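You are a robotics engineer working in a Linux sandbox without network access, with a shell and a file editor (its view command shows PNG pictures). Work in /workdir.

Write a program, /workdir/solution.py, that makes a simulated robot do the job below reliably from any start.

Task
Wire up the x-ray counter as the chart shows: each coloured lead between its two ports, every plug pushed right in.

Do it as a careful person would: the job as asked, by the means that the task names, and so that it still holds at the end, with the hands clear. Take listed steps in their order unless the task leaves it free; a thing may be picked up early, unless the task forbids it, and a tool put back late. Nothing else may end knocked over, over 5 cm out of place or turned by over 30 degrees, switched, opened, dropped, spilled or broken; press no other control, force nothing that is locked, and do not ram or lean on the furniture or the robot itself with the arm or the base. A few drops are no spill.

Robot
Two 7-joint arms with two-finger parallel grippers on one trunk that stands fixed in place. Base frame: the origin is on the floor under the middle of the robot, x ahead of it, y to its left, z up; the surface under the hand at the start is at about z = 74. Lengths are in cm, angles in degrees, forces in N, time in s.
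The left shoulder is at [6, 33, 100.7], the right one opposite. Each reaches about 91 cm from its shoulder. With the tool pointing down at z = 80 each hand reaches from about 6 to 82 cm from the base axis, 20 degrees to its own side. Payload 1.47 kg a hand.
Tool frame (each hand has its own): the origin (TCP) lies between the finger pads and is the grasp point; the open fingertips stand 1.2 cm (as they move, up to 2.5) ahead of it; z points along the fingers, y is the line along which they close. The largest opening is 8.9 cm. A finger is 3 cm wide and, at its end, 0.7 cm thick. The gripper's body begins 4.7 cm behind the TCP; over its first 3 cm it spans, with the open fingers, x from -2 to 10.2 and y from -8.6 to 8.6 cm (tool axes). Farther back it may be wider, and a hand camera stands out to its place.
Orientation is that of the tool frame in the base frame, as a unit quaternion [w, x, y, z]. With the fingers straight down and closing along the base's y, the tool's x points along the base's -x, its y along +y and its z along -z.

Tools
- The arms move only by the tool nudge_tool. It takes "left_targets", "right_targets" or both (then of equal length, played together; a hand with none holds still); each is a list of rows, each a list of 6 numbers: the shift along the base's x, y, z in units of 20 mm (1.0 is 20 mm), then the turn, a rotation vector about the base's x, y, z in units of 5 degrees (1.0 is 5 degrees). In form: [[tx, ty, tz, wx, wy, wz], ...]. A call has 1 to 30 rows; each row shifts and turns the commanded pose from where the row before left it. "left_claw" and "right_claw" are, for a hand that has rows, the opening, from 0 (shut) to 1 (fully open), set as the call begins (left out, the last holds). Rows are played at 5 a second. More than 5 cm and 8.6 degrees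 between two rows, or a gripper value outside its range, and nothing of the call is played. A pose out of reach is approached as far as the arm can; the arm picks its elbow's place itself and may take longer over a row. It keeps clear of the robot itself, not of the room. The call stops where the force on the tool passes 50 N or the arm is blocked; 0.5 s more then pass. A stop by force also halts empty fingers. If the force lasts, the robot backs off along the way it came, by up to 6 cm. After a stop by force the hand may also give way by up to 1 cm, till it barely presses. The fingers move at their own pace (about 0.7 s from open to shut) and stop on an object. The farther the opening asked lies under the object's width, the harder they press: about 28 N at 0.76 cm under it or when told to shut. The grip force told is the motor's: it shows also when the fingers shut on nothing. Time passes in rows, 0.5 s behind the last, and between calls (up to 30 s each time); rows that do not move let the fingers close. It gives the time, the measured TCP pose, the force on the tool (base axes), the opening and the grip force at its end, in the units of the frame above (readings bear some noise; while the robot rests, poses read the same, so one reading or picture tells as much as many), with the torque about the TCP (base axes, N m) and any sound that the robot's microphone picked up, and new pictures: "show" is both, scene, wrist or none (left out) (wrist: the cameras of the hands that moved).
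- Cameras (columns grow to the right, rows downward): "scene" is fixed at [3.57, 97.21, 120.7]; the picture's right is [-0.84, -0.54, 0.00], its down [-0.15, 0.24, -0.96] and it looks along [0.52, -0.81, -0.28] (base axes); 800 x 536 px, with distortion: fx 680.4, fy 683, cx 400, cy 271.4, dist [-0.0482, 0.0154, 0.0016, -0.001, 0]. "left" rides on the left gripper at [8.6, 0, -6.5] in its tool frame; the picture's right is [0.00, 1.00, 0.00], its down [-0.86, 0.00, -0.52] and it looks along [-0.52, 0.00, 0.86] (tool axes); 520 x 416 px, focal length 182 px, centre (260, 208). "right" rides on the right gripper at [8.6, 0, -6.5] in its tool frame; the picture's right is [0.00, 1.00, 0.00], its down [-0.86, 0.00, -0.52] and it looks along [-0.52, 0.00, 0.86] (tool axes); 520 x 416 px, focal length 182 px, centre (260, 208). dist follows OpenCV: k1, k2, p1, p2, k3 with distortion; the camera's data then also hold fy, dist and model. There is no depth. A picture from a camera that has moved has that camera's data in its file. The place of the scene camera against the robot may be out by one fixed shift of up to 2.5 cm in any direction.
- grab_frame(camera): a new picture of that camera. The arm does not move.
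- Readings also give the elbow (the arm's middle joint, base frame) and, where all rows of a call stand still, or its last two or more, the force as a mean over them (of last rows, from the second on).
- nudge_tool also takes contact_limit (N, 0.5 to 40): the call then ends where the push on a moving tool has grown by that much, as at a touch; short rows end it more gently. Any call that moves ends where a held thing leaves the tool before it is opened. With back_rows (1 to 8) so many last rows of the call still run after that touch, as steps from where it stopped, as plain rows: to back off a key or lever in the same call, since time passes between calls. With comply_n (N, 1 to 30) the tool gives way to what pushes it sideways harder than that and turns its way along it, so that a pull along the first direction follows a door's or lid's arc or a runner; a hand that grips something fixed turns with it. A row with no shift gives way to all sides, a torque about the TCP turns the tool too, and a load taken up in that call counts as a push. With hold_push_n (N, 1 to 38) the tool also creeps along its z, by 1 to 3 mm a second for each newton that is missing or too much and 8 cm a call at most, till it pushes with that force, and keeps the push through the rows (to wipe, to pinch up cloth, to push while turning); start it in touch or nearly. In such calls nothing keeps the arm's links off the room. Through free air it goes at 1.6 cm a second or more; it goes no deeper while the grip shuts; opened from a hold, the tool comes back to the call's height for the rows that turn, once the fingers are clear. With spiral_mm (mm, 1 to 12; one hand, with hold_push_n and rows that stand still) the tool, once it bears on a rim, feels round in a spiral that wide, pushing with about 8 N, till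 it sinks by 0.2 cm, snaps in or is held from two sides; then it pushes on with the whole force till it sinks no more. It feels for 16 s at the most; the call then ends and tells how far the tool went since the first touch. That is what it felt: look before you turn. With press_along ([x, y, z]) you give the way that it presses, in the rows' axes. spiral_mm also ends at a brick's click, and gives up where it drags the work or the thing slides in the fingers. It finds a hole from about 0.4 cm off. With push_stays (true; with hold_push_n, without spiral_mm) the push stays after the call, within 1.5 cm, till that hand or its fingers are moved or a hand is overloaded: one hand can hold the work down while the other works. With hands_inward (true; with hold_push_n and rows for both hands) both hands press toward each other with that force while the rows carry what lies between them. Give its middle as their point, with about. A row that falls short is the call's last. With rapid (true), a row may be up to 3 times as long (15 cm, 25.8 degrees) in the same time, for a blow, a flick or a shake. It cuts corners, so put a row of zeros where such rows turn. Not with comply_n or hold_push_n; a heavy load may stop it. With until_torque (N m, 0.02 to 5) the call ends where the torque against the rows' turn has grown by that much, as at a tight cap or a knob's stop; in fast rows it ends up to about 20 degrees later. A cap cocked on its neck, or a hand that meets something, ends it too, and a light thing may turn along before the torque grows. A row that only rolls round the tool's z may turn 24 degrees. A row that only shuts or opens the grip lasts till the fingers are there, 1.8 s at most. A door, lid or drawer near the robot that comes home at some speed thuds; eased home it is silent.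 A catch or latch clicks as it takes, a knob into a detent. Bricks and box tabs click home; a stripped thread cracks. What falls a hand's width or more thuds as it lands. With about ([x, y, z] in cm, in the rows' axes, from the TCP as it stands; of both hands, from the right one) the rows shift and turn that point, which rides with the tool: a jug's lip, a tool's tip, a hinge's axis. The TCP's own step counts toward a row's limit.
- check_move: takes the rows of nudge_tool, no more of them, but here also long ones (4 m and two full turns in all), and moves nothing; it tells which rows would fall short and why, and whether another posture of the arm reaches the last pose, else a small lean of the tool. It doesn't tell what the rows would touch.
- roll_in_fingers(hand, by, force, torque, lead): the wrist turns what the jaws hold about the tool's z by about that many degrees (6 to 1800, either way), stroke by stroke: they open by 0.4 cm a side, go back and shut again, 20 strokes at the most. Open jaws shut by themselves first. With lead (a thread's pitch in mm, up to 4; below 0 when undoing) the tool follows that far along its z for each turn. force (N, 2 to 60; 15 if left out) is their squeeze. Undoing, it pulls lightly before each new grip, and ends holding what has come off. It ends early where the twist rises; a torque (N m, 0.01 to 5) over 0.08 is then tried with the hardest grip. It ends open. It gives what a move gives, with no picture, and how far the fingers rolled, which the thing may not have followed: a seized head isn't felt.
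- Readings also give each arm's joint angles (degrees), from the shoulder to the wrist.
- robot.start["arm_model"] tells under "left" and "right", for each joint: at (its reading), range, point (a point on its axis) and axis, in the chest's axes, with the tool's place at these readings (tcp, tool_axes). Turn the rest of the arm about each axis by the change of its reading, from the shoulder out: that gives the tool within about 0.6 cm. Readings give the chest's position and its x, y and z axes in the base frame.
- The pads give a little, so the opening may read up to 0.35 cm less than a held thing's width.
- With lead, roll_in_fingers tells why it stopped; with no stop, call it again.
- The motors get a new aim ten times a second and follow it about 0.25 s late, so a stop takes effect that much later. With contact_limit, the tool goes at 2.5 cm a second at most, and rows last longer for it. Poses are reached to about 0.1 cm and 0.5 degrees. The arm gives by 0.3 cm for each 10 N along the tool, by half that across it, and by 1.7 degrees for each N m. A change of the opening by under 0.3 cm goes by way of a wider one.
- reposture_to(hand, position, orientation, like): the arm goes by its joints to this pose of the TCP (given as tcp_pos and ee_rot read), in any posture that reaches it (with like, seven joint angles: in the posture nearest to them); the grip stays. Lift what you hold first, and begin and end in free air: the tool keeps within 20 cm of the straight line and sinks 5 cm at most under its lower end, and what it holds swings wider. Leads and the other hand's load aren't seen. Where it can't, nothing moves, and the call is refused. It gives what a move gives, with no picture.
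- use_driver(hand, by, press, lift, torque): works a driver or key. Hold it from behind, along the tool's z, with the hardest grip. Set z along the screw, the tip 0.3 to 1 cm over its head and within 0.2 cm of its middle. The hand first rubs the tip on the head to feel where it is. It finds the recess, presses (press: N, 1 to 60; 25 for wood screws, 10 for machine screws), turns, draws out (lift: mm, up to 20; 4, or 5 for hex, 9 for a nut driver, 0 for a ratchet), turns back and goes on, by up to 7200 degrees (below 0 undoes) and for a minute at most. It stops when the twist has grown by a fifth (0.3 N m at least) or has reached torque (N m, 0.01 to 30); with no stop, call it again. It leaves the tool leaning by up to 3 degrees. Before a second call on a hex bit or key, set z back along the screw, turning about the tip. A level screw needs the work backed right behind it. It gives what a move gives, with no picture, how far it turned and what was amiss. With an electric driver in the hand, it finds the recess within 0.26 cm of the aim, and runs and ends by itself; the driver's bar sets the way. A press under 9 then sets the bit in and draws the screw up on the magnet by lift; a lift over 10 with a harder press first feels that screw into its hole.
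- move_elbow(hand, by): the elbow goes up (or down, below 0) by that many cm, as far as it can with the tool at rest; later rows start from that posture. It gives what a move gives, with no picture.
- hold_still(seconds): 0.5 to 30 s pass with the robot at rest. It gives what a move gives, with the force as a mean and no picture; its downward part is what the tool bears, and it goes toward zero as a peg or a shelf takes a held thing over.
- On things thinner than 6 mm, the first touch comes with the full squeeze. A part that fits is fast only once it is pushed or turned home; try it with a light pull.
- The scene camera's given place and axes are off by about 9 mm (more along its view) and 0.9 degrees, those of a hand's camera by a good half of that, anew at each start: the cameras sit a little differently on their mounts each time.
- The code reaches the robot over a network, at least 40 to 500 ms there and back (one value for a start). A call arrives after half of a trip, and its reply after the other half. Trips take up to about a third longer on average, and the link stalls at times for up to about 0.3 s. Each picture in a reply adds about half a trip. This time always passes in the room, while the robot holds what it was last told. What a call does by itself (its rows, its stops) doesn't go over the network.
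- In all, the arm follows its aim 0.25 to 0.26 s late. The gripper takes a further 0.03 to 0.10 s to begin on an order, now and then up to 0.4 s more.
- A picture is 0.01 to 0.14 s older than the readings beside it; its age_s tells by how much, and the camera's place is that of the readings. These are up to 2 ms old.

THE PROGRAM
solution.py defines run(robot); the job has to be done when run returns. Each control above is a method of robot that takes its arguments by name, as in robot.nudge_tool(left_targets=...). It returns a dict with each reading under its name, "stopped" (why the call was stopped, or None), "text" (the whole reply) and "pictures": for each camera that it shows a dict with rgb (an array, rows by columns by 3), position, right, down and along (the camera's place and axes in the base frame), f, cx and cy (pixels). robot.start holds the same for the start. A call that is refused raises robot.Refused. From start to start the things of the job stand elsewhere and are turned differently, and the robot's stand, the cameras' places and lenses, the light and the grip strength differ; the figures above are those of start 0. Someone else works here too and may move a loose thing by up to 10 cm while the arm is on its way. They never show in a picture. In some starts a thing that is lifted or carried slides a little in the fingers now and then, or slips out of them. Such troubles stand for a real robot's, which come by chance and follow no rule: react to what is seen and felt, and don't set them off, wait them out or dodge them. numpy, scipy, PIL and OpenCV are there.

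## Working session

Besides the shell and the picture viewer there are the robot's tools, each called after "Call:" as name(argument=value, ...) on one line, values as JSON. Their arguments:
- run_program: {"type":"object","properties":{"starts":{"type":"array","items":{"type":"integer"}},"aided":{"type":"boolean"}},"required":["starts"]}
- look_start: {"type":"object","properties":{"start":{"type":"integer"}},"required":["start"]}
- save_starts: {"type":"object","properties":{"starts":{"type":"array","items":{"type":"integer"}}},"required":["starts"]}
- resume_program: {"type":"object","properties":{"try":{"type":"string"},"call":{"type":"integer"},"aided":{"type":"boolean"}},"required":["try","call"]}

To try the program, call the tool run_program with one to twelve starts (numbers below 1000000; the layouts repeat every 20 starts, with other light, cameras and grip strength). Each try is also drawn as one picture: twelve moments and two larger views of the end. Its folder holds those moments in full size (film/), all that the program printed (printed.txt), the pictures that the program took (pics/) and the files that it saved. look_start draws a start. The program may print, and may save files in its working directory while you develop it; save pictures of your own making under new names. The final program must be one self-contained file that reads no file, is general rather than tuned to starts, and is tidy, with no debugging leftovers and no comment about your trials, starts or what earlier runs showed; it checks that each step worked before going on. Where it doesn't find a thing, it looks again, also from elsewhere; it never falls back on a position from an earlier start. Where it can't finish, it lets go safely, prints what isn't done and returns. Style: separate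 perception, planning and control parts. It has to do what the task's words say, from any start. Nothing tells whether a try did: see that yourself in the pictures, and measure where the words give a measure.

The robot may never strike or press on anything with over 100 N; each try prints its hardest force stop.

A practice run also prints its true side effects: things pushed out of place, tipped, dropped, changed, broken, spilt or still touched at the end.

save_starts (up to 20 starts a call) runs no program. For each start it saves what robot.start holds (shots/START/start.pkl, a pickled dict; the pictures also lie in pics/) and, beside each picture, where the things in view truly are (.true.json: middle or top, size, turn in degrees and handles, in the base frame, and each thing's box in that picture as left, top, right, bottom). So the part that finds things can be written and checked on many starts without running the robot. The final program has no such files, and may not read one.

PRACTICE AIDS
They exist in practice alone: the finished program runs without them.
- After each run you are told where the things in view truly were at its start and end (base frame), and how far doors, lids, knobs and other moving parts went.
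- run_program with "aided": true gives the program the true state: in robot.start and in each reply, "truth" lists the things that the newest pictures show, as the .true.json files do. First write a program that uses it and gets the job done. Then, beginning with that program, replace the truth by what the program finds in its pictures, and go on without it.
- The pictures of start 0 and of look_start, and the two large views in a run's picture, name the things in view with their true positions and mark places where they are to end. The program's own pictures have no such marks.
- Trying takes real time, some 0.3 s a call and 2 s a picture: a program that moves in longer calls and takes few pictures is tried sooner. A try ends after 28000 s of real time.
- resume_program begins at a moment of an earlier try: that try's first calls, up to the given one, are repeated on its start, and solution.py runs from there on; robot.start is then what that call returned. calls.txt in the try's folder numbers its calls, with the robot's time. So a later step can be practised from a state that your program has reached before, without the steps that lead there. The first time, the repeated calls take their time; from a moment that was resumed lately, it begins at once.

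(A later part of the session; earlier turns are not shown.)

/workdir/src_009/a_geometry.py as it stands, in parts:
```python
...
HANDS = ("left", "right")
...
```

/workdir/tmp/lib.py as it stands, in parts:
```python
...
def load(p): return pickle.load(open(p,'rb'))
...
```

```bash
cd /workdir && cat dev/build.sh dev/tail.py dev/x2.py tmp/lib.py dev/kin.py; cat tmp/t_kin.py; cat tmp/t_order.py; ls tmp runs
```

```text
#!/bin/sh
cd /workdir; cat src/a_geometry.py src/b_sockets.py src/c_plugs.py src/c2_chart.py src/d_plan.py src/e_control.py "$@" > solution.py; python -m py_compile solution.py


import pickle as _pk, time as _time
np.set_printoptions(precision=2, suppress=True, linewidth=200)
_S = {'n': 0, 'job': None}
def _note(*a):
    with open('log.txt', 'a') as f: print(*a, file=f)
def _loc(arm, pose):
    l = arm.rig.crate.inverse() @ pose
    return f"({l.p[0]:.2f},{l.p[1]:.2f},{l.p[2]:.2f}) y{l.yaw:.0f} p{l.pitch:.1f}"
def _save(name, reply, arm=None):
    d = dict(reply); d['pictures'] = {c: {**p, 'rgb': cv2.imencode('.png', np.asarray(p['rgb']))[1]} for c, p in reply.get('pictures', {}).items()}
    if arm is not None and arm.rig is not None:
        d['dbg'] = dict(hand=arm.hand, error=arm.eye.error, neutral=arm.eye.neutral, mount=(arm.eye.mount.p, arm.eye.mount.R),
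                        rig={k: (u.p, u.R) for k, u in arm.rig.units.items()}, seated=dict(_S['job'].progress.gaps),
                        load=arm.load and (arm.load[0], arm.load[1].setback, arm.load[1].height, arm.load[1].tilt))
    _pk.dump(d, open(name + '.pkl', 'wb'))
_play = Arm.play
def _play2(self, rows, opening=None, look=False, **o):
    r = _play(self, rows, opening, look, **o); l = self.reply; h = self.hand; _S['n'] += 1
    ex = [x[:230].replace('the force on the tool changed by as much as was asked', 'TOUCH') for x in l['text'].split('\n') if not x.startswith(('left_', 'right_', 'clock', 'chest', 'left joints', 'right joints', 'stops so far', 'hardest press'))]
    ex = [x[:x.index('TOUCH') + 5] if 'TOUCH' in x else x for x in ex]
    tag = ''
    if l.get('pictures'): tag = f"PIC {_S['n']:03d}"; _save(f"v{_S['n']:03d}", l, self)
    a = wrist_angles(h, self.pose); p = self.rig.crate.to_local(self.pose.p) if self.rig else self.pose.p
    _note(f"  {_S['n']:3d} t{l['clock']:6.1f} {h[0]} n{len(rows):2d} p{p} a{np.round(a,1)} F{np.round(self.force,1)} w{self.opening:.2f} g{l[h+'_gripper_force']:.0f} ey{l[h+'_elbow'][1]:.0f}", {k: v for k, v in o.items() if k != 'press_along'} or '', tag, ex or '')
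    if l.get('pictures') and 'truth' in l and self.load:
        T = [t for t in l['truth'] if t['name'] == self.load[0] + ' plug']
        if T:
            P = self.pose @ self.load[1].plug_in_tool; c = P.to_outer([PIN_LENGTH[self.load[0]] / 2 - 2, 0, 0])
            t = min(T, key=lambda t: np.linalg.norm(t['centre'] - c))
            _note('        truth-believed', t['centre'] - c, 'tilt', t['tilt'], 'believed pitch', round(P.pitch, 1))
    return r
Arm.play = _play2
def _trace(owner, name, show, before=None):
    f = getattr(owner, name) if not isinstance(owner, dict) else owner[name]
    def g(*a, **k):
        if before: _note('=====', name, before(*a, **k))
        try: r = f(*a, **k)
        except Hitch as e:
            _note('!!', name, 'HITCH', e); raise
        m = show and show(r, *a, **k)
        if m: _note('#', name, m)
        return r
    if isinstance(owner, dict): owner[name] = g
    else: setattr(owner, name, g)
_G = globals()
def _arm(v): return _S['job'].arms[v.eye.hand]
def _truth(arm, colour, pose):
    T = [t for t in arm.reply.get('truth', []) if t['name'] == colour + ' plug']
    if not T: return ''
    c = pose.to_outer([PIN_LENGTH[colour] / 2 - 2, 0, 0]); t = min(T, key=lambda t: np.linalg.norm(t['centre'] - c))
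    return f" T{t['centre'] - c} tilt {t['tilt']}"
_fo = fit_outline
def fit_outline(*a, **k):
    _S['fit'] = _fo(*a, **k); return _S['fit']
def _held(r, v, c, grip):
    G = Grip.between(v.tool, _S['fit'][0]); px = v.project(barrel_middle(_S['fit'][0]))[1] - v.project(barrel_middle(v.tool @ grip.plug_in_tool))[1]
    return f"{r} d {G.setback-grip.setback:.2f} {G.height-grip.height:.2f} {G.tilt-grip.tilt:.1f} px {px:.1f} agree {_S['fit'][1][0]:.2f}"
_trace(_G, 'calibrate', lambda r, eye, *a: f"{eye.hand} {eye.error} miss {r[1]:.2f} {r[0].crate.p} {r[0].crate.yaw:.2f} n {len(a[1][-1][1])}")
_trace(_G, 'find_loose_plugs', lambda r, v, rig, c, *a: r and c + ' ' + '; '.join(f"{_loc(_arm(v), p)}" for p in r))
_trace(_G, 'fit_plug', lambda r, vs, c, g, flat: len(vs) > 1 and f"{c} flat={flat} {_loc(_arm(vs[0]), r[0])} {np.array(r[1])}" + _truth(_arm(vs[0]), c, r[0]))
_trace(_G, 'plan_grasp', lambda r, *a, **k: f"open {r.opening} sb {r.grip.setback:.2f} h {r.grip.height:.2f} tilt {r.grip.tilt:.1f} bite {r.grip.bite:.2f} roll {wrist_angles('left', r.tool)[2]:.0f} cost {r.cost:.2f}" if r else 'none')
_trace(_G, 'sits_as_gripped', _held)
_trace(_G, 'port_shift', lambda r, v, rig, port, *a: f"{port} {r}")
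_trace(_G, 'read_chart', lambda r, *a: f"{r}")
_trace(_G, 'find_unit', lambda r, v, ports, guess: f"{len(ports)} " + (f"{guess.to_local(r[0].p)} {r[0].yaw - guess.yaw:.1f}" if r else 'none'))
_trace(_G, 'plan_resting_place', lambda r, rig, v, *a: _loc(_arm(v), r))
_trace(_G, 'plug_gap', lambda r, v, c, s: (r is not None or _S['fit'][1][0] > 0.4) and f"{c} y{_arm(v).rig.y_of(s):.0f} gap {r if r is None else round(r, 2)} agree {_S['fit'][1][0]:.2f}" + _truth(_arm(v), c, s))
_trace(Job, 'connect', None, lambda job, e: f"{e.colour} {e.port} {e.hand} y{e.plug_y:.1f}")
_trace(Job, 'drag', None, lambda job, e, s: f"{e.colour} {e.hand} {s:.1f}")
_trace(Job, 'press_home', None, lambda job, port: port)
for _n in ('search', 'recover', 'withdraw'): _trace(Job, _n, None, lambda job: '')
_init = Job.__init__
def _init2(self, robot):
    _init(self, robot); _S['job'] = self
Job.__init__ = _init2
_run = run
def run(robot):
    t0 = _time.time()
    _run(robot)
    print('sim', max(a.reply['clock'] for a in _S['job'].arms.values()), 'real', round(_time.time() - t0), 'grip', _S.get('grip'))
_trace(Job, 'pick_up', lambda r, job, arm, *a: _S.update(grip=arm.reply[arm.hand + '_gripper_force']))


_F = {'on': False, 'done': set(), 'port': None}
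def _once(kind, *ports):
    if _F['on'] and _F['port'] in ports and (kind, _F['port']) not in _F['done']:
        _F['done'].add((kind, _F['port'])); _note('*** FAULT', kind, _F['port']); return True
_lu = Job.line_up_with_port
def _lu2(self, arm, port):
    _F['port'] = port
    if _once('slid', 'AMPLIFIER IN'):
        self.descend(arm, plugging_pose(arm.rig.port(port), arm.load[1], 3.0)); raise Hitch('injected slide')
    if _once('drop', 'AMPLIFIER OUT', 'DETECTOR SIGNAL'):
        g = plugging_pose(arm.rig.port(port), arm.load[1], 3.0)
        self.travel(arm, rise_pose(self.room(arm), g, arm.points)); arm.set_opening(2.5); arm.set_opening(0.0); raise Hitch('injected drop')
    s = _lu(self, arm, port)
    for ports, d in ((('ANALYSER IN',), 0.5 * UP), (('HV SUPPLY OUT',), -0.5 * UP)):
        if _once('aim', *ports):
            s = s.shifted(d); arm.line_up(plugging_pose(s, arm.load[1], PIN_LENGTH[arm.load[0]] + 0.6), s.axis)
    return s
Job.line_up_with_port = _lu2
_push = Arm.push
def _push2(self, way, force, **o):
    if _once('weak', 'ANALYSER OUT', 'DETECTOR HV', 'COUNTER IN'): force = 3.0
    return _push(self, way, force, **o)
Arm.push = _push2
_run2 = run
def run(robot):
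    _F['on'] = round(robot.start['left_tcp_pos'][0], 2) in (36.4, 38.87, 36.41)
    print('faults', _F['on'])
    _run2(robot)
import pickle,sys,json,time,glob,os
for _n in ['a_geometry','b_sockets','c_plugs','c2_chart','d_plan','e_control']:
    if os.path.exists(f'/workdir/src/{_n}.py'): exec(compile(open(f'/workdir/src/{_n}.py').read(),f'/workdir/src/{_n}.py','exec'))
np.set_printoptions(precision=2,suppress=True,linewidth=200)
def load(p): return pickle.load(open(p,'rb'))
def draw_plug(im,view,plug,z=1,col=(255,255,255)):
    for f,r in [((COLLAR_END,.7),(BARREL_END,.7)),((BARREL_END,.4),(BOOT_END,.28))]:
        pts=np.vstack([np.c_[np.full(len(RING),-s),rad*RING] for s,rad in (f,r)])
        px=np.clip((view.project(plug.to_outer(pts))+.5)*z-.5,-3000,3000)
        cv2.polylines(im,[cv2.convexHull(np.round(px*16).astype(np.int32))],True,col,1,cv2.LINE_AA,4)
def bgr(view,z=1): return cv2.resize(view.rgb[:,:,::-1].astype(np.uint8),None,fx=z,fy=z,interpolation=cv2.INTER_CUBIC)
def sheet(ims,cols,name='tmp/a.png'):
    ims=list(ims)
    while len(ims)%cols: ims.append(ims[0]*0)
    cv2.imwrite(name,np.vstack([np.hstack(ims[i:i+cols]) for i in range(0,len(ims),cols)]))
def calib007(s,h):
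    d=load(f'shots/{s}/start.pkl'); eye=Eye(d,h); g=find_board([View(Eye(d,h),d) for h in HANDS])
    V=[View(eye,load(f'runs/007_start{s}/{h}{i}.pkl')) for i in range(4)]
    m=match_ports(V[0],'crate',g,4); m2=match_ports(V[0],'detector',m[0]@level_pose(0,30,0,0),4)
    rig=Rig({'crate':m[0],'detector':m2[0]}); S=[(V[0],{**m[1],**m2[1]})]
    for v in V[1:]:
        S.append((v,track_ports(v,rig,PORTS,1.2))); rig,e=calibrate(eye,rig,S)
    eye.neutral=board_chroma(V[0],rig.crate)
    return eye,rig
def loadv(p):
    d=load(p)
    for c in d['pictures']: d['pictures'][c]['rgb']=cv2.imdecode(d['pictures'][c]['rgb'],1)
    if 'dbg' not in d: return d,None,None,None
    g=d['dbg']; eye=Eye(d,g['hand']); eye.mount=Pose(*g['mount']); eye.error=g['error']; eye.neutral=g['neutral']
    rig=Rig({k:Pose(*v) for k,v in g['rig'].items()})
    return d,ColourView(eye,d),rig,g
import pickle,numpy as np,sys
sys.path.insert(0,'/workdir/dev')
from base import *
class Kin:
    def __init__(s,m,chest=(0,0,100.7)):
        s.m=m; s.at=np.array(m['at']); s.P=np.array(m['point'])+chest; s.A=np.array(m['axis']); s.t=np.array(m['tcp'])+chest; s.R=np.array(m['tool_axes']).T
    def fk(s,q):
        R=np.eye(3); o=np.zeros(3); P=[];A=[]
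        for i in range(7):
            p=R@s.P[i]+o; a=R@s.A[i]; P.append(p);A.append(a)
            D=Rot.from_rotvec(a*np.radians(q[i]-s.at[i])).as_matrix()
            R=D@R; o=D@(o-p)+p
        return R@s.t+o,R@s.R,np.array(P),np.array(A)
    def jac(s,q):
        t,R,P,A=s.fk(q)
        return t,R,np.vstack([np.cross(A,t-P).T,A.T])
    def go(s,q,p,R,n=30):
        q=np.array(q,float); t0,R0,_,_=s.fk(q); w=Rot.from_matrix(R@R0.T).as_rotvec(); out=[]
        for k in range(1,n+1):
            tt=t0+(p-t0)*k/n; RR=Rot.from_rotvec(w*k/n).as_matrix()@R0
            for _ in range(2):
                t,Rc,J=s.jac(q)
                q=q+np.degrees(np.linalg.pinv(J)@np.r_[tt-t,Rot.from_matrix(RR@Rc.T).as_rotvec()])
            out.append(q)
        return np.array(out)
    def swivel(s,q):
        _,_,P,A=s.fk(q); sh=P[1]; el=P[3]; wr=P[5]
        n=(wr-sh)/np.linalg.norm(wr-sh); side=np.cross([0,0,1],n); side/=np.linalg.norm(side); up=np.cross(n,side)
        return np.degrees(np.arctan2((el-sh)@side,(el-sh)@up))
exec(open('/workdir/tmp/lib.py').read())
sys.path.insert(0,'dev'); from kin import Kin
import re
err=[]
for run in sys.argv[1:]:
  st=load(f"shots/{int(run.split('start')[1])%20}/start.pkl"); K={h:Kin(st['arm_model'][h]) for h in HANDS}
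  P={int(p[-7:-4]):p for p in glob.glob(f'runs/{run}/v*.pkl')}
  for n in sorted(P):
    if n+1 not in P: continue
    a,b=load(P[n]),load(P[n+1]); h=list(a['pictures'])[0]
    if h not in b['pictures'] or b['stopped'] or 'reach' in b['text']: continue
    k=K[h]; q=np.array(a[h+'_joint angles']); A,B=tool_pose(a,h),tool_pose(b,h)
    t,R,_,_=k.fk(q); off=t-A.p
    for pose in between(h,A,B,2.0,4.0):
        q=k.go(q,pose.p+off,pose.R,1)[-1]
    e=k.fk(q)[2][3]
    print(n,h[0],'from',np.round(a[h+'_joint angles']).astype(int)[:4],'true',np.round(b[h+'_joint angles']).astype(int)[:4],'pred',np.round(q).astype(int)[:4],'ey',round(b[h+'_elbow'][1],1),round(e[1],1))
exec(open('/workdir/tmp/lib.py').read())
crate=level_pose(50,0,74.8,0); rig=Rig({'crate':crate,'detector':crate@level_pose(0,30,0,0)})
P=Progress(); P.wiring={"red": ["DETECTOR HV", "HV SUPPLY OUT"], "green": ["DETECTOR SIGNAL", "AMPLIFIER IN"], "blue": ["ANALYSER IN", "AMPLIFIER OUT"], "yellow": ["ANALYSER OUT", "COUNTER IN"]}
for c,x,a,b in (('blue',-6.1,-16.7,22.7),('red',-9.8,-5.8,37.8),('yellow',-13.5,-13.7,25.8),('green',-17.2,-22.2,40.3)):
    P.loose[c]=[crate@level_pose(x,a,.7,-90),crate@level_pose(x,b,.7,90)]
hand='left'
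while P.errands(rig):
    E=P.errands(rig); d=plan_drag(E)
    if d:
        print('drag',d[0].colour,d[0].hand,d[1]); P.loose[d[0].colour]=[p.shifted([0,d[1],0]) for p in P.loose[d[0].colour]]; continue
    e=next_errand(E,P.failures,hand); hand=e.hand; print(e.colour,e.port,e.hand,snags(e,E)); P.forget(e.colour,e.plug); P.gaps[e.port]=0
print(pressing_pose(rig.port('COUNTER IN'),0).p-rig.port('COUNTER IN').p)
for port in PORTS: print(port,Room(rig,[p for p in PORTS if p!=port]).clearance(pressing_pose(rig.port(port),0),hand_points(2.5)))
runs:
002_start3
003_start3
004_start3
005_start14
006_start3
007_start13
007_start18
007_start2
007_start4
008_start3
008_start9
009_start0
009_start1
009_start5
009_start6
009_start7
009_start8

tmp:
a.png
b.png
c.png
g.py
items.pkl
k.py
lib.py
m1.py
m2.py
q1.py
q2.py
q3.py
scenes0.png
scenes1.png
scenes2.png
scenes3.png
scenes4.png
sim.py
t1.py
t_chart.py
t_dim.py
t_held.py
t_kin.py
t_near.py
t_order.py
t_plan.py
t_plug.py
t_q.py
t_show.py
t_show2.py
t_sock.py
t_st.py
t_wall.py
v1.py
v2.py
v3.py
w.py
x3.pkl
```

View /workdir/start0/pics/000_scene.png

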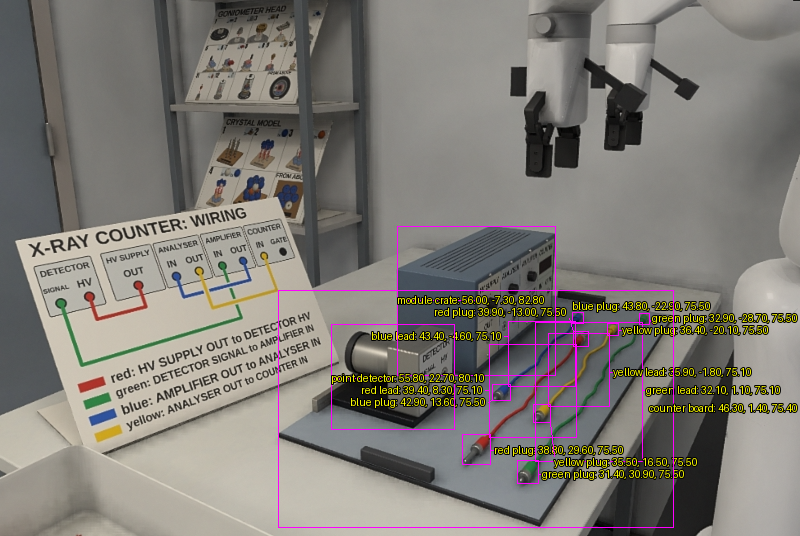

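```bash
cd /workdir && ls runs/009_start1 | head -20; grep -E "=====|!!" runs/009_start1/log.txt | cut -c1-170 | head -60; grep -E "=====|!!" runs/009_start6/log.txt | cut -c1-170 | head -40; cat tmp/t_show.py; cat src/c2_chart.py
```

```text
calls.txt
film
film.png
log.txt
pics
printed.txt
solution.py
v002.pkl
v003.pkl
v004.pkl
v005.pkl
v007.pkl
v008.pkl
v009.pkl
v010.pkl
v011.pkl
v012.pkl
v013.pkl
v015.pkl
v017.pkl
===== search 
===== drag red left 17.0
===== connect yellow ANALYSER OUT left y25.8
===== connect blue ANALYSER IN left y22.7
===== connect green AMPLIFIER IN right y-22.2
===== connect blue AMPLIFIER OUT right y-13.5
!! pick_up HITCH there is no room to grasp the blue plug
!! connect HITCH there is no room to grasp the blue plug
===== recover 
===== connect blue AMPLIFIER OUT right y-13.5
!! pick_up HITCH there is no room to grasp the blue plug
!! connect HITCH there is no room to grasp the blue plug
===== recover 
===== connect blue AMPLIFIER OUT right y-13.5
!! pick_up HITCH there is no room to grasp the blue plug
!! connect HITCH there is no room to grasp the blue plug
===== recover 
===== connect blue AMPLIFIER OUT right y-13.5
!! pick_up HITCH there is no room to grasp the blue plug
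!! connect HITCH there is no room to grasp the blue plug
===== recover 
===== connect red HV SUPPLY OUT right y11.5
===== connect red DETECTOR HV left y50.2
===== press_home DETECTOR HV
===== connect green DETECTOR SIGNAL left y39.5
!! pick_up HITCH the left hand fell short of its goal
!! connect HITCH the left hand fell short of its goal
===== recover 
===== connect yellow COUNTER IN right y-12.7
===== connect green DETECTOR SIGNAL left y39.4
!! pick_up HITCH the left hand fell short of its goal
!! connect HITCH the left hand fell short of its goal
===== recover 
===== connect green DETECTOR SIGNAL left y39.5
!! pick_up HITCH the left hand fell short of its goal
!! connect HITCH the left hand fell short of its goal
===== recover 
===== connect green DETECTOR SIGNAL left y39.5
!! pick_up HITCH the left hand fell short of its goal
!! connect HITCH the left hand fell short of its goal
===== recover 
===== connect blue AMPLIFIER OUT right y-0.2
!! pick_up HITCH the blue plug is not where it was
!! connect HITCH the blue plug is not where it was
===== recover 
===== connect blue AMPLIFIER OUT right y-13.5
!! pick_up HITCH there is no room to grasp the blue plug
!! connect HITCH there is no room to grasp the blue plug
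===== recover 
===== connect blue AMPLIFIER OUT right y-13.4
!! pick_up HITCH there is no room to grasp the blue plug
!! connect HITCH there is no room to grasp the blue plug
===== recover 
===== connect blue AMPLIFIER OUT right y-13.4
!! pick_up HITCH there is no room to grasp the blue plug
!! connect HITCH there is no room to grasp the blue plug
===== recover 
===== connect green DETECTOR SIGNAL left y39.5
!! pick_up HITCH the left hand fell short of its goal
!! connect HITCH the left hand fell short of its goal
===== search 
===== drag red left 17.0
===== connect yellow ANALYSER OUT left y25.8
===== connect blue ANALYSER IN left y22.7
===== connect green AMPLIFIER IN right y-22.3
!! pick_up HITCH the right hand fell short of its goal
!! connect HITCH the right hand fell short of its goal
===== recover 
===== search 
!! search HITCH the right hand was stopped: stopped in row 2 (right hand): the arm was blocked (forearm on something outside); the commanded pose is now the measured one
===== recover 
===== search 
!! search HITCH the right hand was stopped: stopped in row 2 (right hand): the arm was blocked (forearm on something outside); the commanded pose is now the measured one
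===== recover 
===== search 
!! search HITCH the right hand was stopped: stopped in row 2 (right hand): the arm was blocked (forearm on something outside); the commanded pose is now the measured one
===== recover 
===== search 
!! search HITCH the right hand was stopped: stopped in row 2 (right hand): the arm was blocked (forearm on something outside); the commanded pose is now the measured one
===== recover 
===== search 
!! search HITCH the right hand was stopped: stopped in row 2 (right hand): the arm was blocked (forearm on something outside); the commanded pose is now the measured one
===== recover 
===== search 
!! search HITCH the right hand was stopped: stopped in row 2 (right hand): the arm was blocked (forearm on something outside); the commanded pose is now the measured one
===== recover 
===== search 
!! search HITCH the right hand was stopped: stopped in row 2 (right hand): the arm was blocked (forearm on something outside); the commanded pose is now the measured one
===== recover 
===== search 
!! search HITCH the right hand was stopped: stopped in row 2 (right hand): the arm was blocked (forearm on something outside); the commanded pose is now the measured one
===== recover 
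===== search 
!! search HITCH the right hand was stopped: stopped in row 2 (right hand): the arm was blocked (forearm on something outside); the commanded pose is now the measured one
===== recover 
===== search 
!! search HITCH the right hand was stopped: stopped in row 1 (right hand): the arm was blocked (hand on the robot's body); the commanded pose is now the measured one
===== recover 
===== search 
!! search HITCH the right hand was stopped: stopped in row 1 (right hand): the arm was blocked (hand on the robot's body); the commanded pose is now the measured one
exec(open('/workdir/tmp/lib.py').read())
run=sys.argv[1]; ims=[]
z=float(os.environ.get('Z',1.5))
for n in sys.argv[2:]:
    d,v,rig,g=loadv(f'runs/{run}/v{int(n):03d}.pkl')
    if v is None:
        c=list(d['pictures'])[0]; im=cv2.resize(d['pictures'][c]['rgb'][:,:,::-1].copy(),None,fx=z,fy=z)
    else: im=bgr(v,z)
    im=np.ascontiguousarray(im); cv2.putText(im,n,(5,20),0,0.7,(255,255,255),2); ims.append(im)
sheet(ims,int(os.environ.get('C',2)))


# ----------------------------------------------------------------------------------------------
# Perception: the chart
# ----------------------------------------------------------------------------------------------

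# The chart draws the ports as a row of dots, each in its lead's colour. Their places along the row:
CHART_DOTS = np.array([0.0, 0.108, 0.304, 0.468, 0.572, 0.68, 0.788, 0.896, 1.0])


def coloured_dots(rgb, radius):
    """Pixels and colours of the round spots of about this radius that stand on light paper."""
    darkest = np.log(rgb.min(axis=2) + 15.0)
    xx, yy, xy = (ndimage.gaussian_filter(darkest, 0.7 * radius, order) for order in ((0, 2), (2, 0), (1, 1)))
    roundness = (0.7 * radius) ** 2 * ((xx + yy) / 2 - np.hypot((xx - yy) / 2, xy))
    rows, columns = np.nonzero((roundness == ndimage.maximum_filter(roundness, int(2 * radius) + 1))
                               & (roundness > 0.04))
    paper = ndimage.maximum_filter(cv2.GaussianBlur(rgb, (0, 0), 1.5), (int(6 * radius),) * 2 + (1,))
    strengths = colour_strengths(chroma(rgb)[rows, columns] - chroma(paper)[rows, columns])
    strengths = np.array([strengths[colour] for colour in COLOURS])
    coloured = strengths.max(axis=0) > 0.3
    return np.c_[columns, rows][coloured].astype(float), strengths.argmax(axis=0)[coloured]


def spacing_miss(seen, drawn):
    """How far the places seen along a row are from the drawn ones, allowing for perspective."""
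    drawn = (drawn - drawn[0]) / (drawn[-1] - drawn[0])
    slant = np.linspace(0.55, 1.8, 60)[:, None]
    return np.abs(slant * drawn / (1.0 + (slant - 1.0) * drawn) - seen).max(axis=1).min()


def read_chart(rgb):
    """The two ports of each lead, the left one first; None if the picture does not show them."""
    best = (0.012, None)
    for radius in (2.0, 2.8, 4.0, 5.5):
        pixels, colours = coloured_dots(np.asarray(rgb, np.float32)[:, :, :3], radius)
        for first, last in itertools.permutations(pixels, 2):
            length = np.linalg.norm(last - first)
            if not 25 * radius < length < 90 * radius:
                continue
            along, across = ((pixels - first) @ turn("z", bearing(last - first))[:2, :2]).T
            row = np.nonzero((np.abs(across) < 1.0 + 0.4 * radius) & (along > -1) & (along < length + 1))[0]
            row = row[np.argsort(along[row])]
            if sorted(colours[row]) != sorted(2 * list(range(len(COLOURS)))):
                continue
            for used in itertools.combinations(range(len(PORTS)), len(row)):
                miss = spacing_miss(along[row] / length, CHART_DOTS[list(used)])
                if miss < best[0]:
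                    ports = np.array(list(PORTS))[list(used)]
                    best = (miss, {colour: ports[colours[row] == k].tolist() for k, colour in enumerate(COLOURS)})
    return best[1]
```

```bash
cd /workdir && cat > tmp/q.py <<'E'
exec(open('/workdir/tmp/lib.py').read())
d=load('shots/0/start.pkl')
print([k for k in d])
for h in HANDS:
    m=d['arm_model'][h]
    print(h, type(m))
    for k,v in m.items(): print(' ',k,np.array(v))
print(d['chest position'],d['chest axes'])
for s in range(20):
    d=load(f'shots/{s}/start.pkl')
    import json
    T=json.load(open(glob.glob(f'shots/{s}/pics/*scene.true.json')[0]))
    T=T if isinstance(T,list) else T.get('things',T)
    c=[t for t in T if t['name']=='module crate'][0]
    print(s, c.get('centre',c.get('middle')), c.get('turn'), d['left_tcp_pos'], d['right_tcp_pos'], d['left_elbow'], d['right_elbow'], d['chest position'], np.array(d['right_joint angles']))
E
python tmp/q.py
```

```text
['stopped', 'text', 'clock', 'left_tcp_pos', 'left_ee_rot', 'left_ft_force', 'left_moment', 'left_gripper_width', 'left_gripper_force', 'left_joint angles', 'left_elbow', 'right_tcp_pos', 'right_ee_rot', 'right_ft_force', 'right_moment', 'right_gripper_width', 'right_gripper_force', 'right_joint angles', 'right_elbow', 'chest position', 'chest axes', 'pictures', 'arm_model']
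left <class 'dict'>
  at [  70.44  -27.85  -29.3   118.08  -13.24   86.75 -135.17]
  range [[-175.  175.]
 [-116.  118.]
 [-175.  175.]
 [  -3.  181.]
 [-175.  175.]
 [ -95.  178.]
 [-175.  175.]]
  point [[ 6.   33.    0.  ]
 [ 6.   33.    0.  ]
 [ 1.42 45.9  25.91]
 [ 5.19 42.94 28.04]
 [31.01 19.8  33.63]
 [31.01 19.8  33.63]
 [36.4  14.44 23.93]]
  axis [[ 0.    0.   -1.  ]
 [ 0.94  0.33  0.  ]
 [ 0.16 -0.44 -0.88]
 [ 0.68  0.7  -0.23]
 [-0.71  0.7   0.06]
 [ 0.7   0.71  0.  ]
 [ 0.    0.    1.  ]]
  slides [False False False False False False False]
  tcp [36.4  14.44  8.95]
  tool_axes [[-1. -0.  0.]
 [-0.  1.  0.]
 [ 0.  0. -1.]]
right <class 'dict'>
  at [  57.4   -27.76  -20.41  119.47   -9.36   86.83 -140.32]
  range [[-175.  175.]
 [-116.  118.]
 [-175.  175.]
 [  -3.  181.]
 [-175.  175.]
 [ -95.  178.]
 [-175.  175.]]
  point [[  6.   -33.     0.  ]
 [  6.   -33.     0.  ]
 [ -1.35 -44.5   25.93]
 [  2.54 -41.82  28.22]
 [ 29.98 -20.67  33.96]
 [ 29.98 -20.67  33.96]
 [ 35.82 -15.81  24.26]]
  axis [[ 0.    0.    1.  ]
 [-0.84  0.54  0.  ]
 [-0.25 -0.39  0.88]
 [-0.62  0.76  0.16]
 [ 0.77  0.64 -0.06]
 [-0.64  0.77  0.  ]
 [ 0.    0.   -1.  ]]
  slides [False False False False False False False]
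  tcp [ 35.82 -15.81   9.28]
  tool_axes [[-1. -0.  0.]
 [-0.  1.  0.]
 [ 0.  0. -1.]]
[0.0, -0.01, 100.68] [[1.0, 0.0004, 0.0], [-0.0004, 1.0, 0.0], [0.0, 0.0, 1.0]]
0 [56.0, -7.3, 82.8] None [36.4, 14.45, 109.66] [35.82, -15.81, 109.97] [5.28, 42.73, 128.76] [2.71, -41.61, 128.84] [0.0, -0.01, 100.68] [  57.4  -27.8  -20.4  119.5   -9.4   86.8 -140.3]
1 [55.2, -7.5, 82.8] None [36.9, 13.15, 114.15] [34.91, -17.74, 115.91] [5.05, 39.83, 129.62] [4.53, -44.27, 128.14] [0.01, -0.0, 100.7] [  69.5  -31.1  -27.3  109.6  -13.9   98.3 -136.4]
2 [50.9, -7.0, 82.8] None [36.02, 15.35, 110.49] [35.76, -15.96, 113.58] [5.04, 43.72, 128.53] [4.65, -43.11, 128.67] [0.0, -0.0, 100.68] [  69.   -28.8  -27.5  112.4  -12.9   93.5 -136.4]
3 [55.9, -7.0, 82.8] None [35.26, 17.08, 113.26] [36.62, -13.87, 108.93] [5.37, 45.48, 127.53] [3.29, -40.53, 129.37] [0.0, -0.0, 100.7] [  56.9  -24.3  -19.4  118.9   -7.9   84.2 -140.1]
4 [60.9, -12.0, 82.8] None [37.19, 12.32, 109.27] [35.75, -15.96, 115.8] [2.98, 37.86, 129.61] [5.07, -42.59, 128.84] [-0.02, -0.0, 100.72] [  69.7  -27.6  -27.5  107.8  -12.4   96.9 -136.7]
5 [55.9, -2.0, 82.8] None [38.87, 25.11, 109.3] [37.33, -11.81, 118.17] [7.33, 51.71, 123.77] [5.76, -36.37, 130.15] [0.01, -0.0, 100.69] [  56.6  -16.1  -17.7   97.    -4.9   98.4 -141.1]
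6 [50.9, -7.0, 82.8] None [36.47, 14.31, 112.88] [35.93, -15.58, 112.54] [5.37, 42.16, 128.77] [2.79, -40.87, 129.08] [-0.0, 0.02, 100.7] [  56.5  -26.2  -19.2  114.2   -8.3   90.6 -141. ]
7 [53.0, -7.0, 82.8] None [36.41, 14.39, 111.16] [37.29, -11.95, 109.45] [2.27, 39.32, 129.5] [4.25, -38.66, 130.14] [0.01, -0.01, 100.7] [  56.5  -20.6  -18.2  115.4   -6.3   84.3 -139.9]
8 [55.4, -7.0, 82.8] None [36.25, 14.86, 117.93] [34.85, -17.82, 117.61] [4.65, 39.82, 129.6] [4.81, -43.84, 128.34] [-0.02, 0.01, 100.69] [  69.9  -30.   -27.3  106.   -13.5  100.9 -136.8]
9 [60.4, 2.4, 82.8] None [32.58, 21.72, 115.49] [38.03, -9.35, 115.13] [-0.1, 45.22, 127.21] [5.42, -34.85, 130.69] [0.01, 0.0, 100.72] [  48.1  -13.5   -9.7  100.5   -2.3   92.8 -141.4]
10 [50.9, -7.0, 82.8] None [36.49, 14.22, 116.78] [36.92, -13.02, 114.88] [5.58, 40.3, 129.54] [4.56, -38.45, 130.01] [0.02, -0.0, 100.71] [  58.3  -20.6  -19.4  106.1   -6.7   93.3 -140.4]
11 [60.7, -7.7, 82.8] None [36.98, 12.9, 109.63] [35.61, -16.35, 110.28] [2.87, 37.74, 130.12] [2.32, -42.17, 128.86] [0.0, 0.03, 100.7] [  56.9  -28.6  -20.2  119.6   -9.5   87.5 -140.6]
12 [50.9, -7.0, 82.8] None [37.2, 12.24, 118.04] [36.24, -14.81, 109.53] [4.83, 36.52, 130.11] [3.16, -41.42, 129.25] [-0.02, 0.0, 100.7] [  58.2  -26.2  -20.7  119.1   -9.    85.7 -139.9]
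13 [55.9, -12.0, 82.8] None [37.16, 12.41, 115.34] [32.37, -22.05, 114.6] [3.17, 35.99, 130.17] [1.37, -47.71, 126.19] [0.0, -0.01, 100.7] [  63.9  -39.9  -24.2  117.5  -15.5   99.5 -137.7]
14 [50.8, -7.5, 82.8] None [35.66, 16.21, 115.29] [36.77, -13.51, 117.29] [5.87, 43.92, 128.33] [5.12, -38.82, 129.76] [0.01, -0.0, 100.68] [  60.8  -20.1  -21.2  101.3   -7.2   97.5 -140.2]
15 [50.9, -7.0, 82.8] None [36.57, 13.97, 115.61] [36.25, -14.8, 117.36] [2.8, 37.75, 129.87] [5.28, -40.42, 129.5] [0.02, 0.01, 100.7] [  65.8  -23.3  -24.9  102.8   -9.7   98.4 -138.7]
16 [60.4, -2.5, 82.8] None [33.28, 20.64, 118.47] [37.66, -10.76, 111.94] [3.57, 45.71, 127.59] [4.74, -37.02, 130.08] [0.01, -0.0, 100.7] [  53.6  -17.5  -15.   109.1   -4.5   87.9 -140.6]
17 [55.9, -2.0, 82.8] None [34.84, 17.89, 114.66] [38.22, -8.53, 118.9] [1.27, 41.43, 128.64] [6.1, -32.75, 130.3] [0.01, -0.01, 100.69] [  35.    -9.6    1.9   90.4    0.3   99.2 -143.1]
18 [50.9, -12.0, 82.8] None [37.58, 10.94, 113.42] [37.24, -27.47, 113.4] [4.53, 36.76, 130.25] [5.26, -51.15, 124.29] [0.01, -0.01, 100.7] [  76.9  -45.1  -38.7  114.8  -26.9  101.8 -138.6]
19 [55.9, -2.0, 82.8] None [34.76, 18.07, 117.68] [37.95, -9.66, 110.45] [1.78, 40.73, 129.14] [4.69, -36.09, 130.2] [-0.0, 0.0, 100.71] [  49.3  -15.9  -11.   110.5   -3.    85.2 -141. ]
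```

```bash
cd /workdir && sed -n 1,140p runs/009_start8/log.txt | cut -c1-210
```

```text
    1 t   5.2 l n10 p[-15.18  43.89  22.86] a[31.4 -0.1 -0.1] F[ 0.5  0.8 -0.5] w2.44 g0 ey48   
    2 t   9.6 r n10 p[-10.45  -0.19  20.74] a[ 1.4 21.8  0.2] F[ 0.3  0.6 -0.2] w2.48 g0 ey-38  PIC 002 
# find_unit 7 [-0.82  0.19  0.  ] 0.1
# find_unit 2 [ 0.   -0.59  0.  ] 0.1
    3 t  12.4 r n 8 p[-7.78  1.13 13.56] a[ 16.4  39.2 -20.1] F[0.1 0.1 0. ] w2.48 g0 ey-32  PIC 003 
# calibrate right [ 0.03  0.56  0.02 -0.35 -0.58 -0.02] miss 0.02 [48.98 -7.31 74.79] 1.52 n 9
    4 t  15.9 r n12 p[-9.26  0.79 14.41] a[-28.5  34.1  20. ] F[ 0.1 -0.1  0. ] w2.48 g0 ey-34  PIC 004 
# calibrate right [ 0.04  0.53  0.07 -0.42 -0.54 -0.05] miss 0.03 [49.02 -7.28 74.76] 1.56 n 7
    5 t  19.1 r n10 p[-5.65  0.1  20.59] a[1.6 8.  0. ] F[-0.1 -0.   0.2] w2.48 g0 ey-33  PIC 005 
# calibrate right [ 0.02  0.53  0.08 -0.42 -0.51 -0.06] miss 0.03 [49.02 -7.28 74.76] 1.59 n 7
    6 t  22.0 r n 9 p[-14.98 -25.94  22.95] a[-28.2   0.1   0. ] F[-0.5 -0.7 -0.2] w2.48 g0 ey-46   
    7 t  26.4 l n11 p[-10.44  13.22  21.21] a[ 1.6 22.1 -0.1] F[ 0.2 -0.5 -0.2] w2.44 g0 ey34  PIC 007 
# find_unit 7 [0.37 0.18 0.  ] 0.8
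# find_unit 2 [-0.  -0.9  0. ] -0.2
    8 t  29.2 l n 8 p[-7.97 11.87 13.39] a[-12.6  39.2  20.1] F[ 0.1 -0.3 -0.2] w2.44 g0 ey29  PIC 008 
# calibrate left [-0.27 -0.07 -0.24 -0.46 -0.08  0.39] miss 0.03 [49.5  -7.66 74.5 ] 1.66 n 9
    9 t  32.7 l n12 p[-8.64 12.76 14.61] a[ 32.4  33.8 -20. ] F[-0.1 -0.1  0.1] w2.44 g0 ey30  PIC 009 
# calibrate left [ 0.02 -0.14 -0.8  -0.55  0.16  0.36] miss 0.06 [49.1  -7.25 74.77] 1.83 n 7
   10 t  36.0 l n10 p[-4.66 13.13 20.42] a[ 1.9  7.9 -0.2] F[-0.1  0.1 -0.1] w2.44 g0 ey31  PIC 010 
# calibrate left [ 0.09 -0.05 -0.88 -0.46  0.02  0.38] miss 0.10 [49.   -7.25 74.86] 1.75 n 8
# read_chart {'red': ['DETECTOR HV', 'HV SUPPLY OUT'], 'green': ['DETECTOR SIGNAL', 'AMPLIFIER IN'], 'blue': ['ANALYSER IN', 'AMPLIFIER OUT'], 'yellow': ['ANALYSER OUT', 'COUNTER IN']}
   11 t  41.8 l n11 p[ 6.5  37.17 38.27] a[13.8 41.9  0.1] F[0.4 0.4 0.2] w2.44 g0 ey34  PIC 011 
# read_chart {'red': ['DETECTOR HV', 'HV SUPPLY OUT'], 'green': ['DETECTOR SIGNAL', 'AMPLIFIER IN'], 'blue': ['ANALYSER IN', 'AMPLIFIER OUT'], 'yellow': ['ANALYSER OUT', 'COUNTER IN']}
===== search 
   12 t  45.9 l n11 p[-6.5  19.89 21.23] a[ 1.7 -9.6  0. ] F[ 0.  -0.4 -0.2] w2.44 g0 ey31  PIC 012 
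# find_loose_plugs red (-9.74,-5.76,0.70) y-90 p0.0; (-9.73,37.79,0.70) y90 p0.0
# find_loose_plugs green (-17.13,40.30,0.70) y91 p0.0
# find_loose_plugs blue (-6.05,-16.72,0.70) y-90 p0.0; (-6.02,22.75,0.70) y90 p0.0
# find_loose_plugs yellow (-13.45,-13.74,0.70) y-90 p0.0; (-13.42,25.80,0.70) y90 p0.0
   13 t  52.1 l n 9 p[-6.82 41.95 21.26] a[  2.1 -10.2  -0. ] F[-0.1  0.4  0.2] w2.44 g0 ey36  PIC 013 
# find_loose_plugs red (-9.72,37.81,0.70) y90 p0.0
# find_loose_plugs green (-17.11,40.30,0.70) y90 p0.0
# find_loose_plugs blue (-6.05,22.76,0.70) y90 p0.0
# find_loose_plugs yellow (-13.44,25.80,0.70) y91 p0.0
   14 t  57.2 l n 7 p[-15.07  44.12  22.94] a[31.8 -0.  -0.1] F[-0.3  0.2 -0. ] w2.44 g0 ey38   
   15 t  61.4 r n10 p[-6.74 -2.07 21.2 ] a[  1.5 -10.1   0.1] F[-0.1  0.1  0.2] w2.48 g0 ey-30  PIC 015 
# find_loose_plugs red (-9.79,37.72,0.70) y90 p0.0; (-9.78,-5.76,0.70) y-90 p0.0
# find_loose_plugs green (-17.19,-22.22,0.70) y-90 p0.0
# find_loose_plugs blue (-6.09,22.71,0.70) y90 p0.0; (-6.07,-16.72,0.70) y-90 p0.0
# find_loose_plugs yellow (-13.47,-13.75,0.70) y-90 p0.0; (-13.48,25.71,0.70) y90 p0.0
===== drag red left 17.0
   16 t  69.0 r n 9 p[-15.   -26.01  23.17] a[-28.5  -0.    0.1] F[-0.5 -0.6  0.1] w2.48 g0 ey-41   
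   17 t  73.6 l n12 p[-11.6   44.33  11.21] a[91.6  0.   0.2] F[ 0.3 -0.2 -0.1] w2.44 g0 ey29  PIC 017 
# find_loose_plugs red (-9.75,37.82,0.70) y90 p0.0
   18 t  76.6 l n 6 p[-20.8   44.64  11.21] a[91.6  0.2 -0. ] F[-0.9  0.   0. ] w2.44 g0 ey26  PIC 018 
# fit_plug red flat=False (-9.76,37.82,0.71) y90 p0.0 [0.94 0.94] T[-0.    0.04 -0.07] tilt 90
# fit_plug red flat=True (-9.76,37.82,0.70) y90 p0.0 [0.94 0.94] T[-0.01  0.04 -0.06] tilt 90
# plan_grasp open 2.5 sb 2.60 h 2.20 tilt 16.0 bite 0.63 roll 0 cost -2.89
   19 t  80.7 l n10 p[-9.82 35.31  5.88] a[92.1 16.  -0.2] F[-0.  -0.2 -0.3] w2.44 g0 ey29  PIC 019 
# fit_plug red flat=False (-9.75,37.83,0.70) y90 p0.5 [0.93 0.94 0.93] T[-0.01  0.04 -0.06] tilt 90
# fit_plug red flat=True (-9.75,37.82,0.70) y90 p0.0 [0.94 0.94 0.92] T[-0.01  0.04 -0.06] tilt 90
# plan_grasp open 2.5 sb 2.60 h 2.20 tilt 16.0 bite 0.63 roll 0 cost -2.89
   20 t  83.9 l n 4 p[-9.66 35.18  4.29] a[91.4 15.6  0.1] F[-0.   0.1 -0.1] w2.44 g0 ey31   
   21 t  86.1 l n 7 p[-9.73 35.29  2.92] a[91.5 16.1  0.1] F[0.  0.3 0.4] w2.44 g0 ey32 {'contact_limit': 4.0}  
   22 t  87.7 l n 2 p[-9.72 35.29  2.92] a[92.  16.1  0. ] F[0.4 0.2 0. ] w1.38 g28 ey32   
   23 t  89.3 l n 4 p[-9.63 35.19  4.85] a[91.5 16.  -0.1] F[-0.2 -0.3  0.1] w1.38 g28 ey30   
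   24 t  91.3 l n 5 p[-9.68 35.09 10.4 ] a[91.5 16.  -0.1] F[-0.1 -0.1  0. ] w1.38 g28 ey28   
   25 t  94.8 l n13 p[-9.8  52.43  3.75] a[92.  16.3 -0. ] F[ 0.4  0.  -0.3] w1.38 g28 ey33   
   26 t  97.2 l n 9 p[-9.68 52.19  2.13] a[92.  16.1  0.4] F[-0.1  0.7 -0.2] w1.38 g28 ey35 {'contact_limit': 3.0}  ['stopped in row 8 (left hand): TOUCH']
   27 t  98.7 l n 2 p[-9.68 52.18  2.13] a[92.  16.1  0.4] F[-0.1 -0.2 -0. ] w2.49 g0 ey35   
   28 t 101.0 l n 7 p[-9.76 52.12 10.4 ] a[92.  16.1  0.4] F[-0.2  0.1  0. ] w2.49 g0 ey28   
   29 t 105.0 l n16 p[-6.69 29.26 21.15] a[  1.7 -10.1  -0.1] F[ 0.3 -0.2  0. ] w2.49 g0 ey32  PIC 029 
# find_loose_plugs red (-10.54,11.25,0.70) y-91 p0.0; (-8.77,54.72,-0.10) y80 p0.0
# find_loose_plugs green (-17.12,40.31,0.70) y90 p0.0
# find_loose_plugs blue (-6.02,22.77,0.70) y90 p0.0; (-6.11,-16.69,0.70) y-91 p0.0
# find_loose_plugs yellow (-13.44,25.82,0.70) y90 p0.0
===== connect yellow ANALYSER OUT left y25.8
   30 t 111.2 l n16 p[-15.33  32.68  11.38] a[91.9  0.2  0.1] F[-0.   0.1 -0. ] w2.49 g0 ey28  PIC 030 
# find_loose_plugs yellow (-13.44,25.82,0.70) y90 p0.0
   31 t 113.9 l n 6 p[-24.48  32.69  11.16] a[92.1 -0.4 -0.1] F[-0.5 -0.2 -0.1] w2.49 g0 ey31  PIC 031 
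# fit_plug yellow flat=False (-13.44,25.82,0.70) y90 p0.3 [0.94 0.94] T[-0.02 -0.05 -0.05] tilt 90
# fit_plug yellow flat=True (-13.44,25.82,0.70) y90 p0.0 [0.94 0.94] T[-0.02 -0.05 -0.06] tilt 90
# plan_grasp open 2.5 sb 2.60 h 2.20 tilt 16.0 bite 0.63 roll 0 cost -2.89
   32 t 117.6 l n10 p[-13.4   23.18   5.87] a[91.5 16.3  0.1] F[ 0.3 -0.1 -0.5] w2.49 g0 ey27  PIC 032 
# fit_plug yellow flat=False (-13.43,25.82,0.68) y90 p0.3 [0.94 0.94 0.93] T[-0.03 -0.05 -0.03] tilt 90
# fit_plug yellow flat=True (-13.44,25.81,0.70) y90 p0.0 [0.94 0.94 0.93] T[-0.02 -0.04 -0.06] tilt 90
# plan_grasp open 2.5 sb 2.60 h 2.20 tilt 16.0 bite 0.63 roll 0 cost -2.89
   33 t 120.2 l n 4 p[-13.49  23.24   4.2 ] a[91.8 16.1 -0.1] F[-0.1  0.   0. ] w2.49 g0 ey25   
   34 t 122.4 l n 7 p[-13.5   23.21   3.02] a[91.8 16.1 -0.1] F[-0.1  0.1 -0.2] w2.49 g0 ey23 {'contact_limit': 4.0}  
   35 t 123.8 l n 2 p[-13.5   23.23   3.01] a[91.8 15.9  0.2] F[ 0.1 -0.1 -0.1] w1.42 g28 ey23   
   36 t 125.4 l n 4 p[-13.38  23.13   4.99] a[91.8 15.9  0.2] F[-0.3  0.  -0.2] w1.42 g28 ey26   
   37 t 127.4 l n 5 p[-13.53  23.25  10.47] a[91.8 15.9  0.2] F[0.  0.  0.3] w1.42 g28 ey26   
   38 t 132.8 l n23 p[-5.28  1.92  7.31] a[ 1.6 16.  -0.2] F[-0.1 -0.1 -0.3] w1.42 g28 ey30  PIC 038 
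        truth-believed [-0.04 -0.03 -0.06] tilt 90 believed pitch 0.1
# sits_as_gripped True d 0.07 0.05 -0.3 px 0.1 agree 0.95
# port_shift ANALYSER OUT [-0.03 -0.01  0.  ]
   39 t 134.5 l n 3 p[-4.23  2.09  7.31] a[ 2.1 16.  -0.2] F[ 0.4  0.2 -0.1] w1.42 g28 ey31   
   40 t 137.5 l n14 p[-3.21  2.27  7.29] a[ 1.7 15.8 -0. ] F[-1.   0.5  0.8] w1.42 g28 ey31 {'contact_limit': 4.0}  ['stopped in row 11 (left hand): TOUCH']
   41 t 140.7 l n12 p[-2.43  2.12  7.39] a[ 1.2 14.1  0.5] F[-15.8   2.9  -1.5] w1.42 g28 ey31 {'hold_push_n': 20.0}  ['heard: snap']
   42 t 142.5 l n 5 p[-2.45  2.13  7.36] a[ 1.4 14.8  0.2] F[-9.7  0.7 -2.7] w1.42 g28 ey31   
   43 t 144.3 l n 5 p[-2.47  2.15  7.36] a[ 1.5 15.3 -0.1] F[-3.2 -1.9 -3.2] w1.42 g28 ey30   
   44 t 146.1 l n 2 p[-2.47  2.15  7.36] a[ 1.5 15.3 -0.1] F[-0.2  0.1 -0.2] w2.49 g0 ey30   
   45 t 148.1 l n 6 p[-3.33  2.29 10.46] a[ 1.5 15.7  0.2] F[-0.3  0.4  0.1] w2.49 g0 ey31   
   46 t 150.4 l n 7 p[-6.73  9.51 21.38] a[  2.  -10.2  -0.1] F[-0.1  0.2  0.3] w2.49 g0 ey38  PIC 046 
# plug_gap yellow y2 gap -0.0 agree 0.89 T[-0.    0.05 -0.06] tilt 89
# find_loose_plugs red (-10.69,11.26,0.70) y-93 p0.0; (-8.88,54.82,-0.10) y83 p0.0
# find_loose_plugs green (-17.13,-22.19,0.70) y-90 p0.0; (-17.08,40.32,0.70) y90 p0.0
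# find_loose_plugs blue (-6.01,-16.68,0.70) y-90 p0.0; (-5.98,22.76,0.70) y90 p0.0
# find_loose_plugs yellow (-8.69,-12.23,0.70) y-63 p0.0
===== connect blue ANALYSER IN left y22.8
   47 t 157.3 l n16 p[-7.93 29.53 11.15] a[91.2  0.1 -0.1] F[ 0.   0.1 -0.1] w2.49 g0 ey44  PIC 047 
# find_loose_plugs blue (-6.04,22.81,0.70) y90 p0.0
   48 t 160.0 l n 6 p[-16.85  29.69  11.48] a[92.1  0.4  0.1] F[-0.1  0.6  0.1] w2.49 g0 ey50  PIC 048 
# fit_plug blue flat=False (-6.06,22.81,0.80) y90 p1.2 [0.93 0.93] T[ 0.04  0.04 -0.13] tilt 90
# fit_plug blue flat=True (-6.03,22.81,0.70) y90 p0.0 [0.93 0.93] T[ 0.01  0.04 -0.06] tilt 90
# plan_grasp open 2.0 sb 2.60 h 2.35 tilt 16.0 bite 0.48 roll -5 cost -2.15
   49 t 163.8 l n10 p[-6.63 20.24  5.92] a[91.7 15.7 -4.8] F[ 0.2 -0.3 -0.7] w1.96 g0 ey23  PIC 049 
# fit_plug blue flat=False (-6.03,22.80,0.70) y90 p-0.3 [0.93 0.93 0.91] T[ 0.01  0.04 -0.06] tilt 90
# fit_plug blue flat=True (-6.03,22.80,0.70) y90 p0.0 [0.93 0.93 0.91] T[ 0.01  0.04 -0.06] tilt 90
# plan_grasp open 2.0 sb 2.60 h 2.35 tilt 16.0 bite 0.48 roll -5 cost -2.15
   50 t 166.3 l n 4 p[-6.42 20.25  4.37] a[91.8 15.9 -5.2] F[ 0.2 -0.3 -0.2] w1.96 g0 ey22   
   51 t 168.5 l n 7 p[-6.19 20.15  3.01] a[91.8 16.4 -4.8] F[-0.1  0.2 -0. ] w1.96 g0 ey20 {'contact_limit': 4.0}  
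   52 t 169.9 l n 2 p[-6.19 20.15  3.  ] a[91.8 16.4 -4.8] F[ 0.2  0.  -0.1] w1.42 g28 ey20   
   53 t 171.7 l n 5 p[-6.37 20.19  5.07] a[91.8 15.9 -5.3] F[-0.  -0.1 -0.2] w1.42 g28 ey22   
   54 t 173.7 l n 5 p[-6.41 20.15 10.43] a[91.8 15.9 -5.3] F[-0.   0.1  0.1] w1.42 g28 ey27   
   55 t 179.9 l n26 p[-5.51  6.23  7.3 ] a[ 1.9 16.2  0.1] F[-0.   0.4  0.1] w1.42 g28 ey21  PIC 055 
        truth-believed [-0.02  0.05 -0.05] tilt 90 believed pitch -0.2
# sits_as_gripped True d -0.00 0.05 -1.3 px 0.0 agree 0.94
# port_shift ANALYSER IN [0.07 0.02 0.  ]
   56 t 181.8 l n 3 p[-4.33  6.38  7.35] a[ 1.9 16.2  0.1] F[ 0.1 -0.3  0.2] w1.42 g28 ey20   
   57 t 184.5 l n14 p[-3.38  6.4   7.32] a[ 1.9 16.2  0.1] F[ 0.5 -0.1 -0.4] w1.42 g28 ey20 {'contact_limit': 4.0}  ['stopped in row 10 (left hand): TOUCH']
   58 t 195.6 l n 5 p[-2.59  6.54  7.4 ] a[ 1.6 12.6 -3.2] F[-7.6 -1.1  0. ] w1.42 g28 ey20 {'hold_push_n': 10.0, 'spiral_mm': 6.0}  ['the left tool went since the first touch: [0.69, 0.19, 0.1]', 'heard: snap'
   59 t 198.8 l n12 p[-2.36  6.45  7.32] a[ 1.3 11.1 -2.5] F[-18.4   2.3   1.5] w1.42 g28 ey20 {'hold_push_n': 20.0}  
   60 t 200.7 l n 5 p[-2.39  6.47  7.3 ] a[ 1.2 11.9 -2.9] F[-4.9 -0.8 -3.1] w1.42 g27 ey20   
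   61 t 202.4 l n 5 p[-2.4   6.47  7.3 ] a[ 1.4 12.1 -2.9] F[-1.9 -1.1 -3.2] w1.42 g28 ey20   
   62 t 204.3 l n 2 p[-2.4   6.48  7.31] a[ 1.4 12.  -2.9] F[-0.3  0.1 -0.1] w2.49 g0 ey20   
   63 t 206.3 l n 6 p[-3.16  6.51 10.35] a[ 1.4 12.4 -3.4] F[-0.1  0.3  0. ] w2.49 g0 ey22   
   64 t 208.5 l n 7 p[-6.52 11.78 21.23] a[ 1.6 -9.9  0. ] F[-0.5  0.2  0.1] w2.49 g0 ey27  PIC 064 
# plug_gap yellow y2 gap 0.04 agree 0.88 T[ 0.03  0.03 -0.06] tilt 90
# find_loose_plugs red (-9.13,54.76,-0.10) y82 p0.0; (-10.59,11.24,0.70) y-93 p0.0
# find_loose_plugs green (-17.17,-22.18,0.70) y-90 p0.0; (-17.12,40.30,0.70) y91 p0.0
# find_loose_plugs blue (-1.28,-13.98,0.70) y-55 p0.0
# find_loose_plugs yellow (-8.65,-12.26,0.70) y-59 p0.0
===== connect green AMPLIFIER IN right y-22.2
   65 t 214.2 l n11 p[-15.27  43.95  23.17] a[32.   0.1  0.1] F[-0.6  0.5 -0.2] w2.49 g0 ey49   
   66 t 218.9 r n12 p[-19.16 -28.94  11.32] a[-88.5  -0.    0. ] F[-0.1 -0.4 -0.2] w2.48 g0 ey-32  PIC 066 
# find_loose_plugs green (-17.11,-22.26,0.70) y-90 p0.0
   67 t 221.7 r n 6 p[-28.4  -29.03  11.07] a[-88.5  -0.    0. ] F[-0.6 -0.9 -0.1] w2.48 g0 ey-37  PIC 067 
# fit_plug green flat=False (-17.12,-22.27,0.73) y-90 p0.6 [0.92 0.94] T[0.01 0.02 0.03] tilt 90
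# fit_plug green flat=True (-17.11,-22.27,0.70) y-90 p0.0 [0.92 0.94] T[0.   0.01 0.04] tilt 90
```

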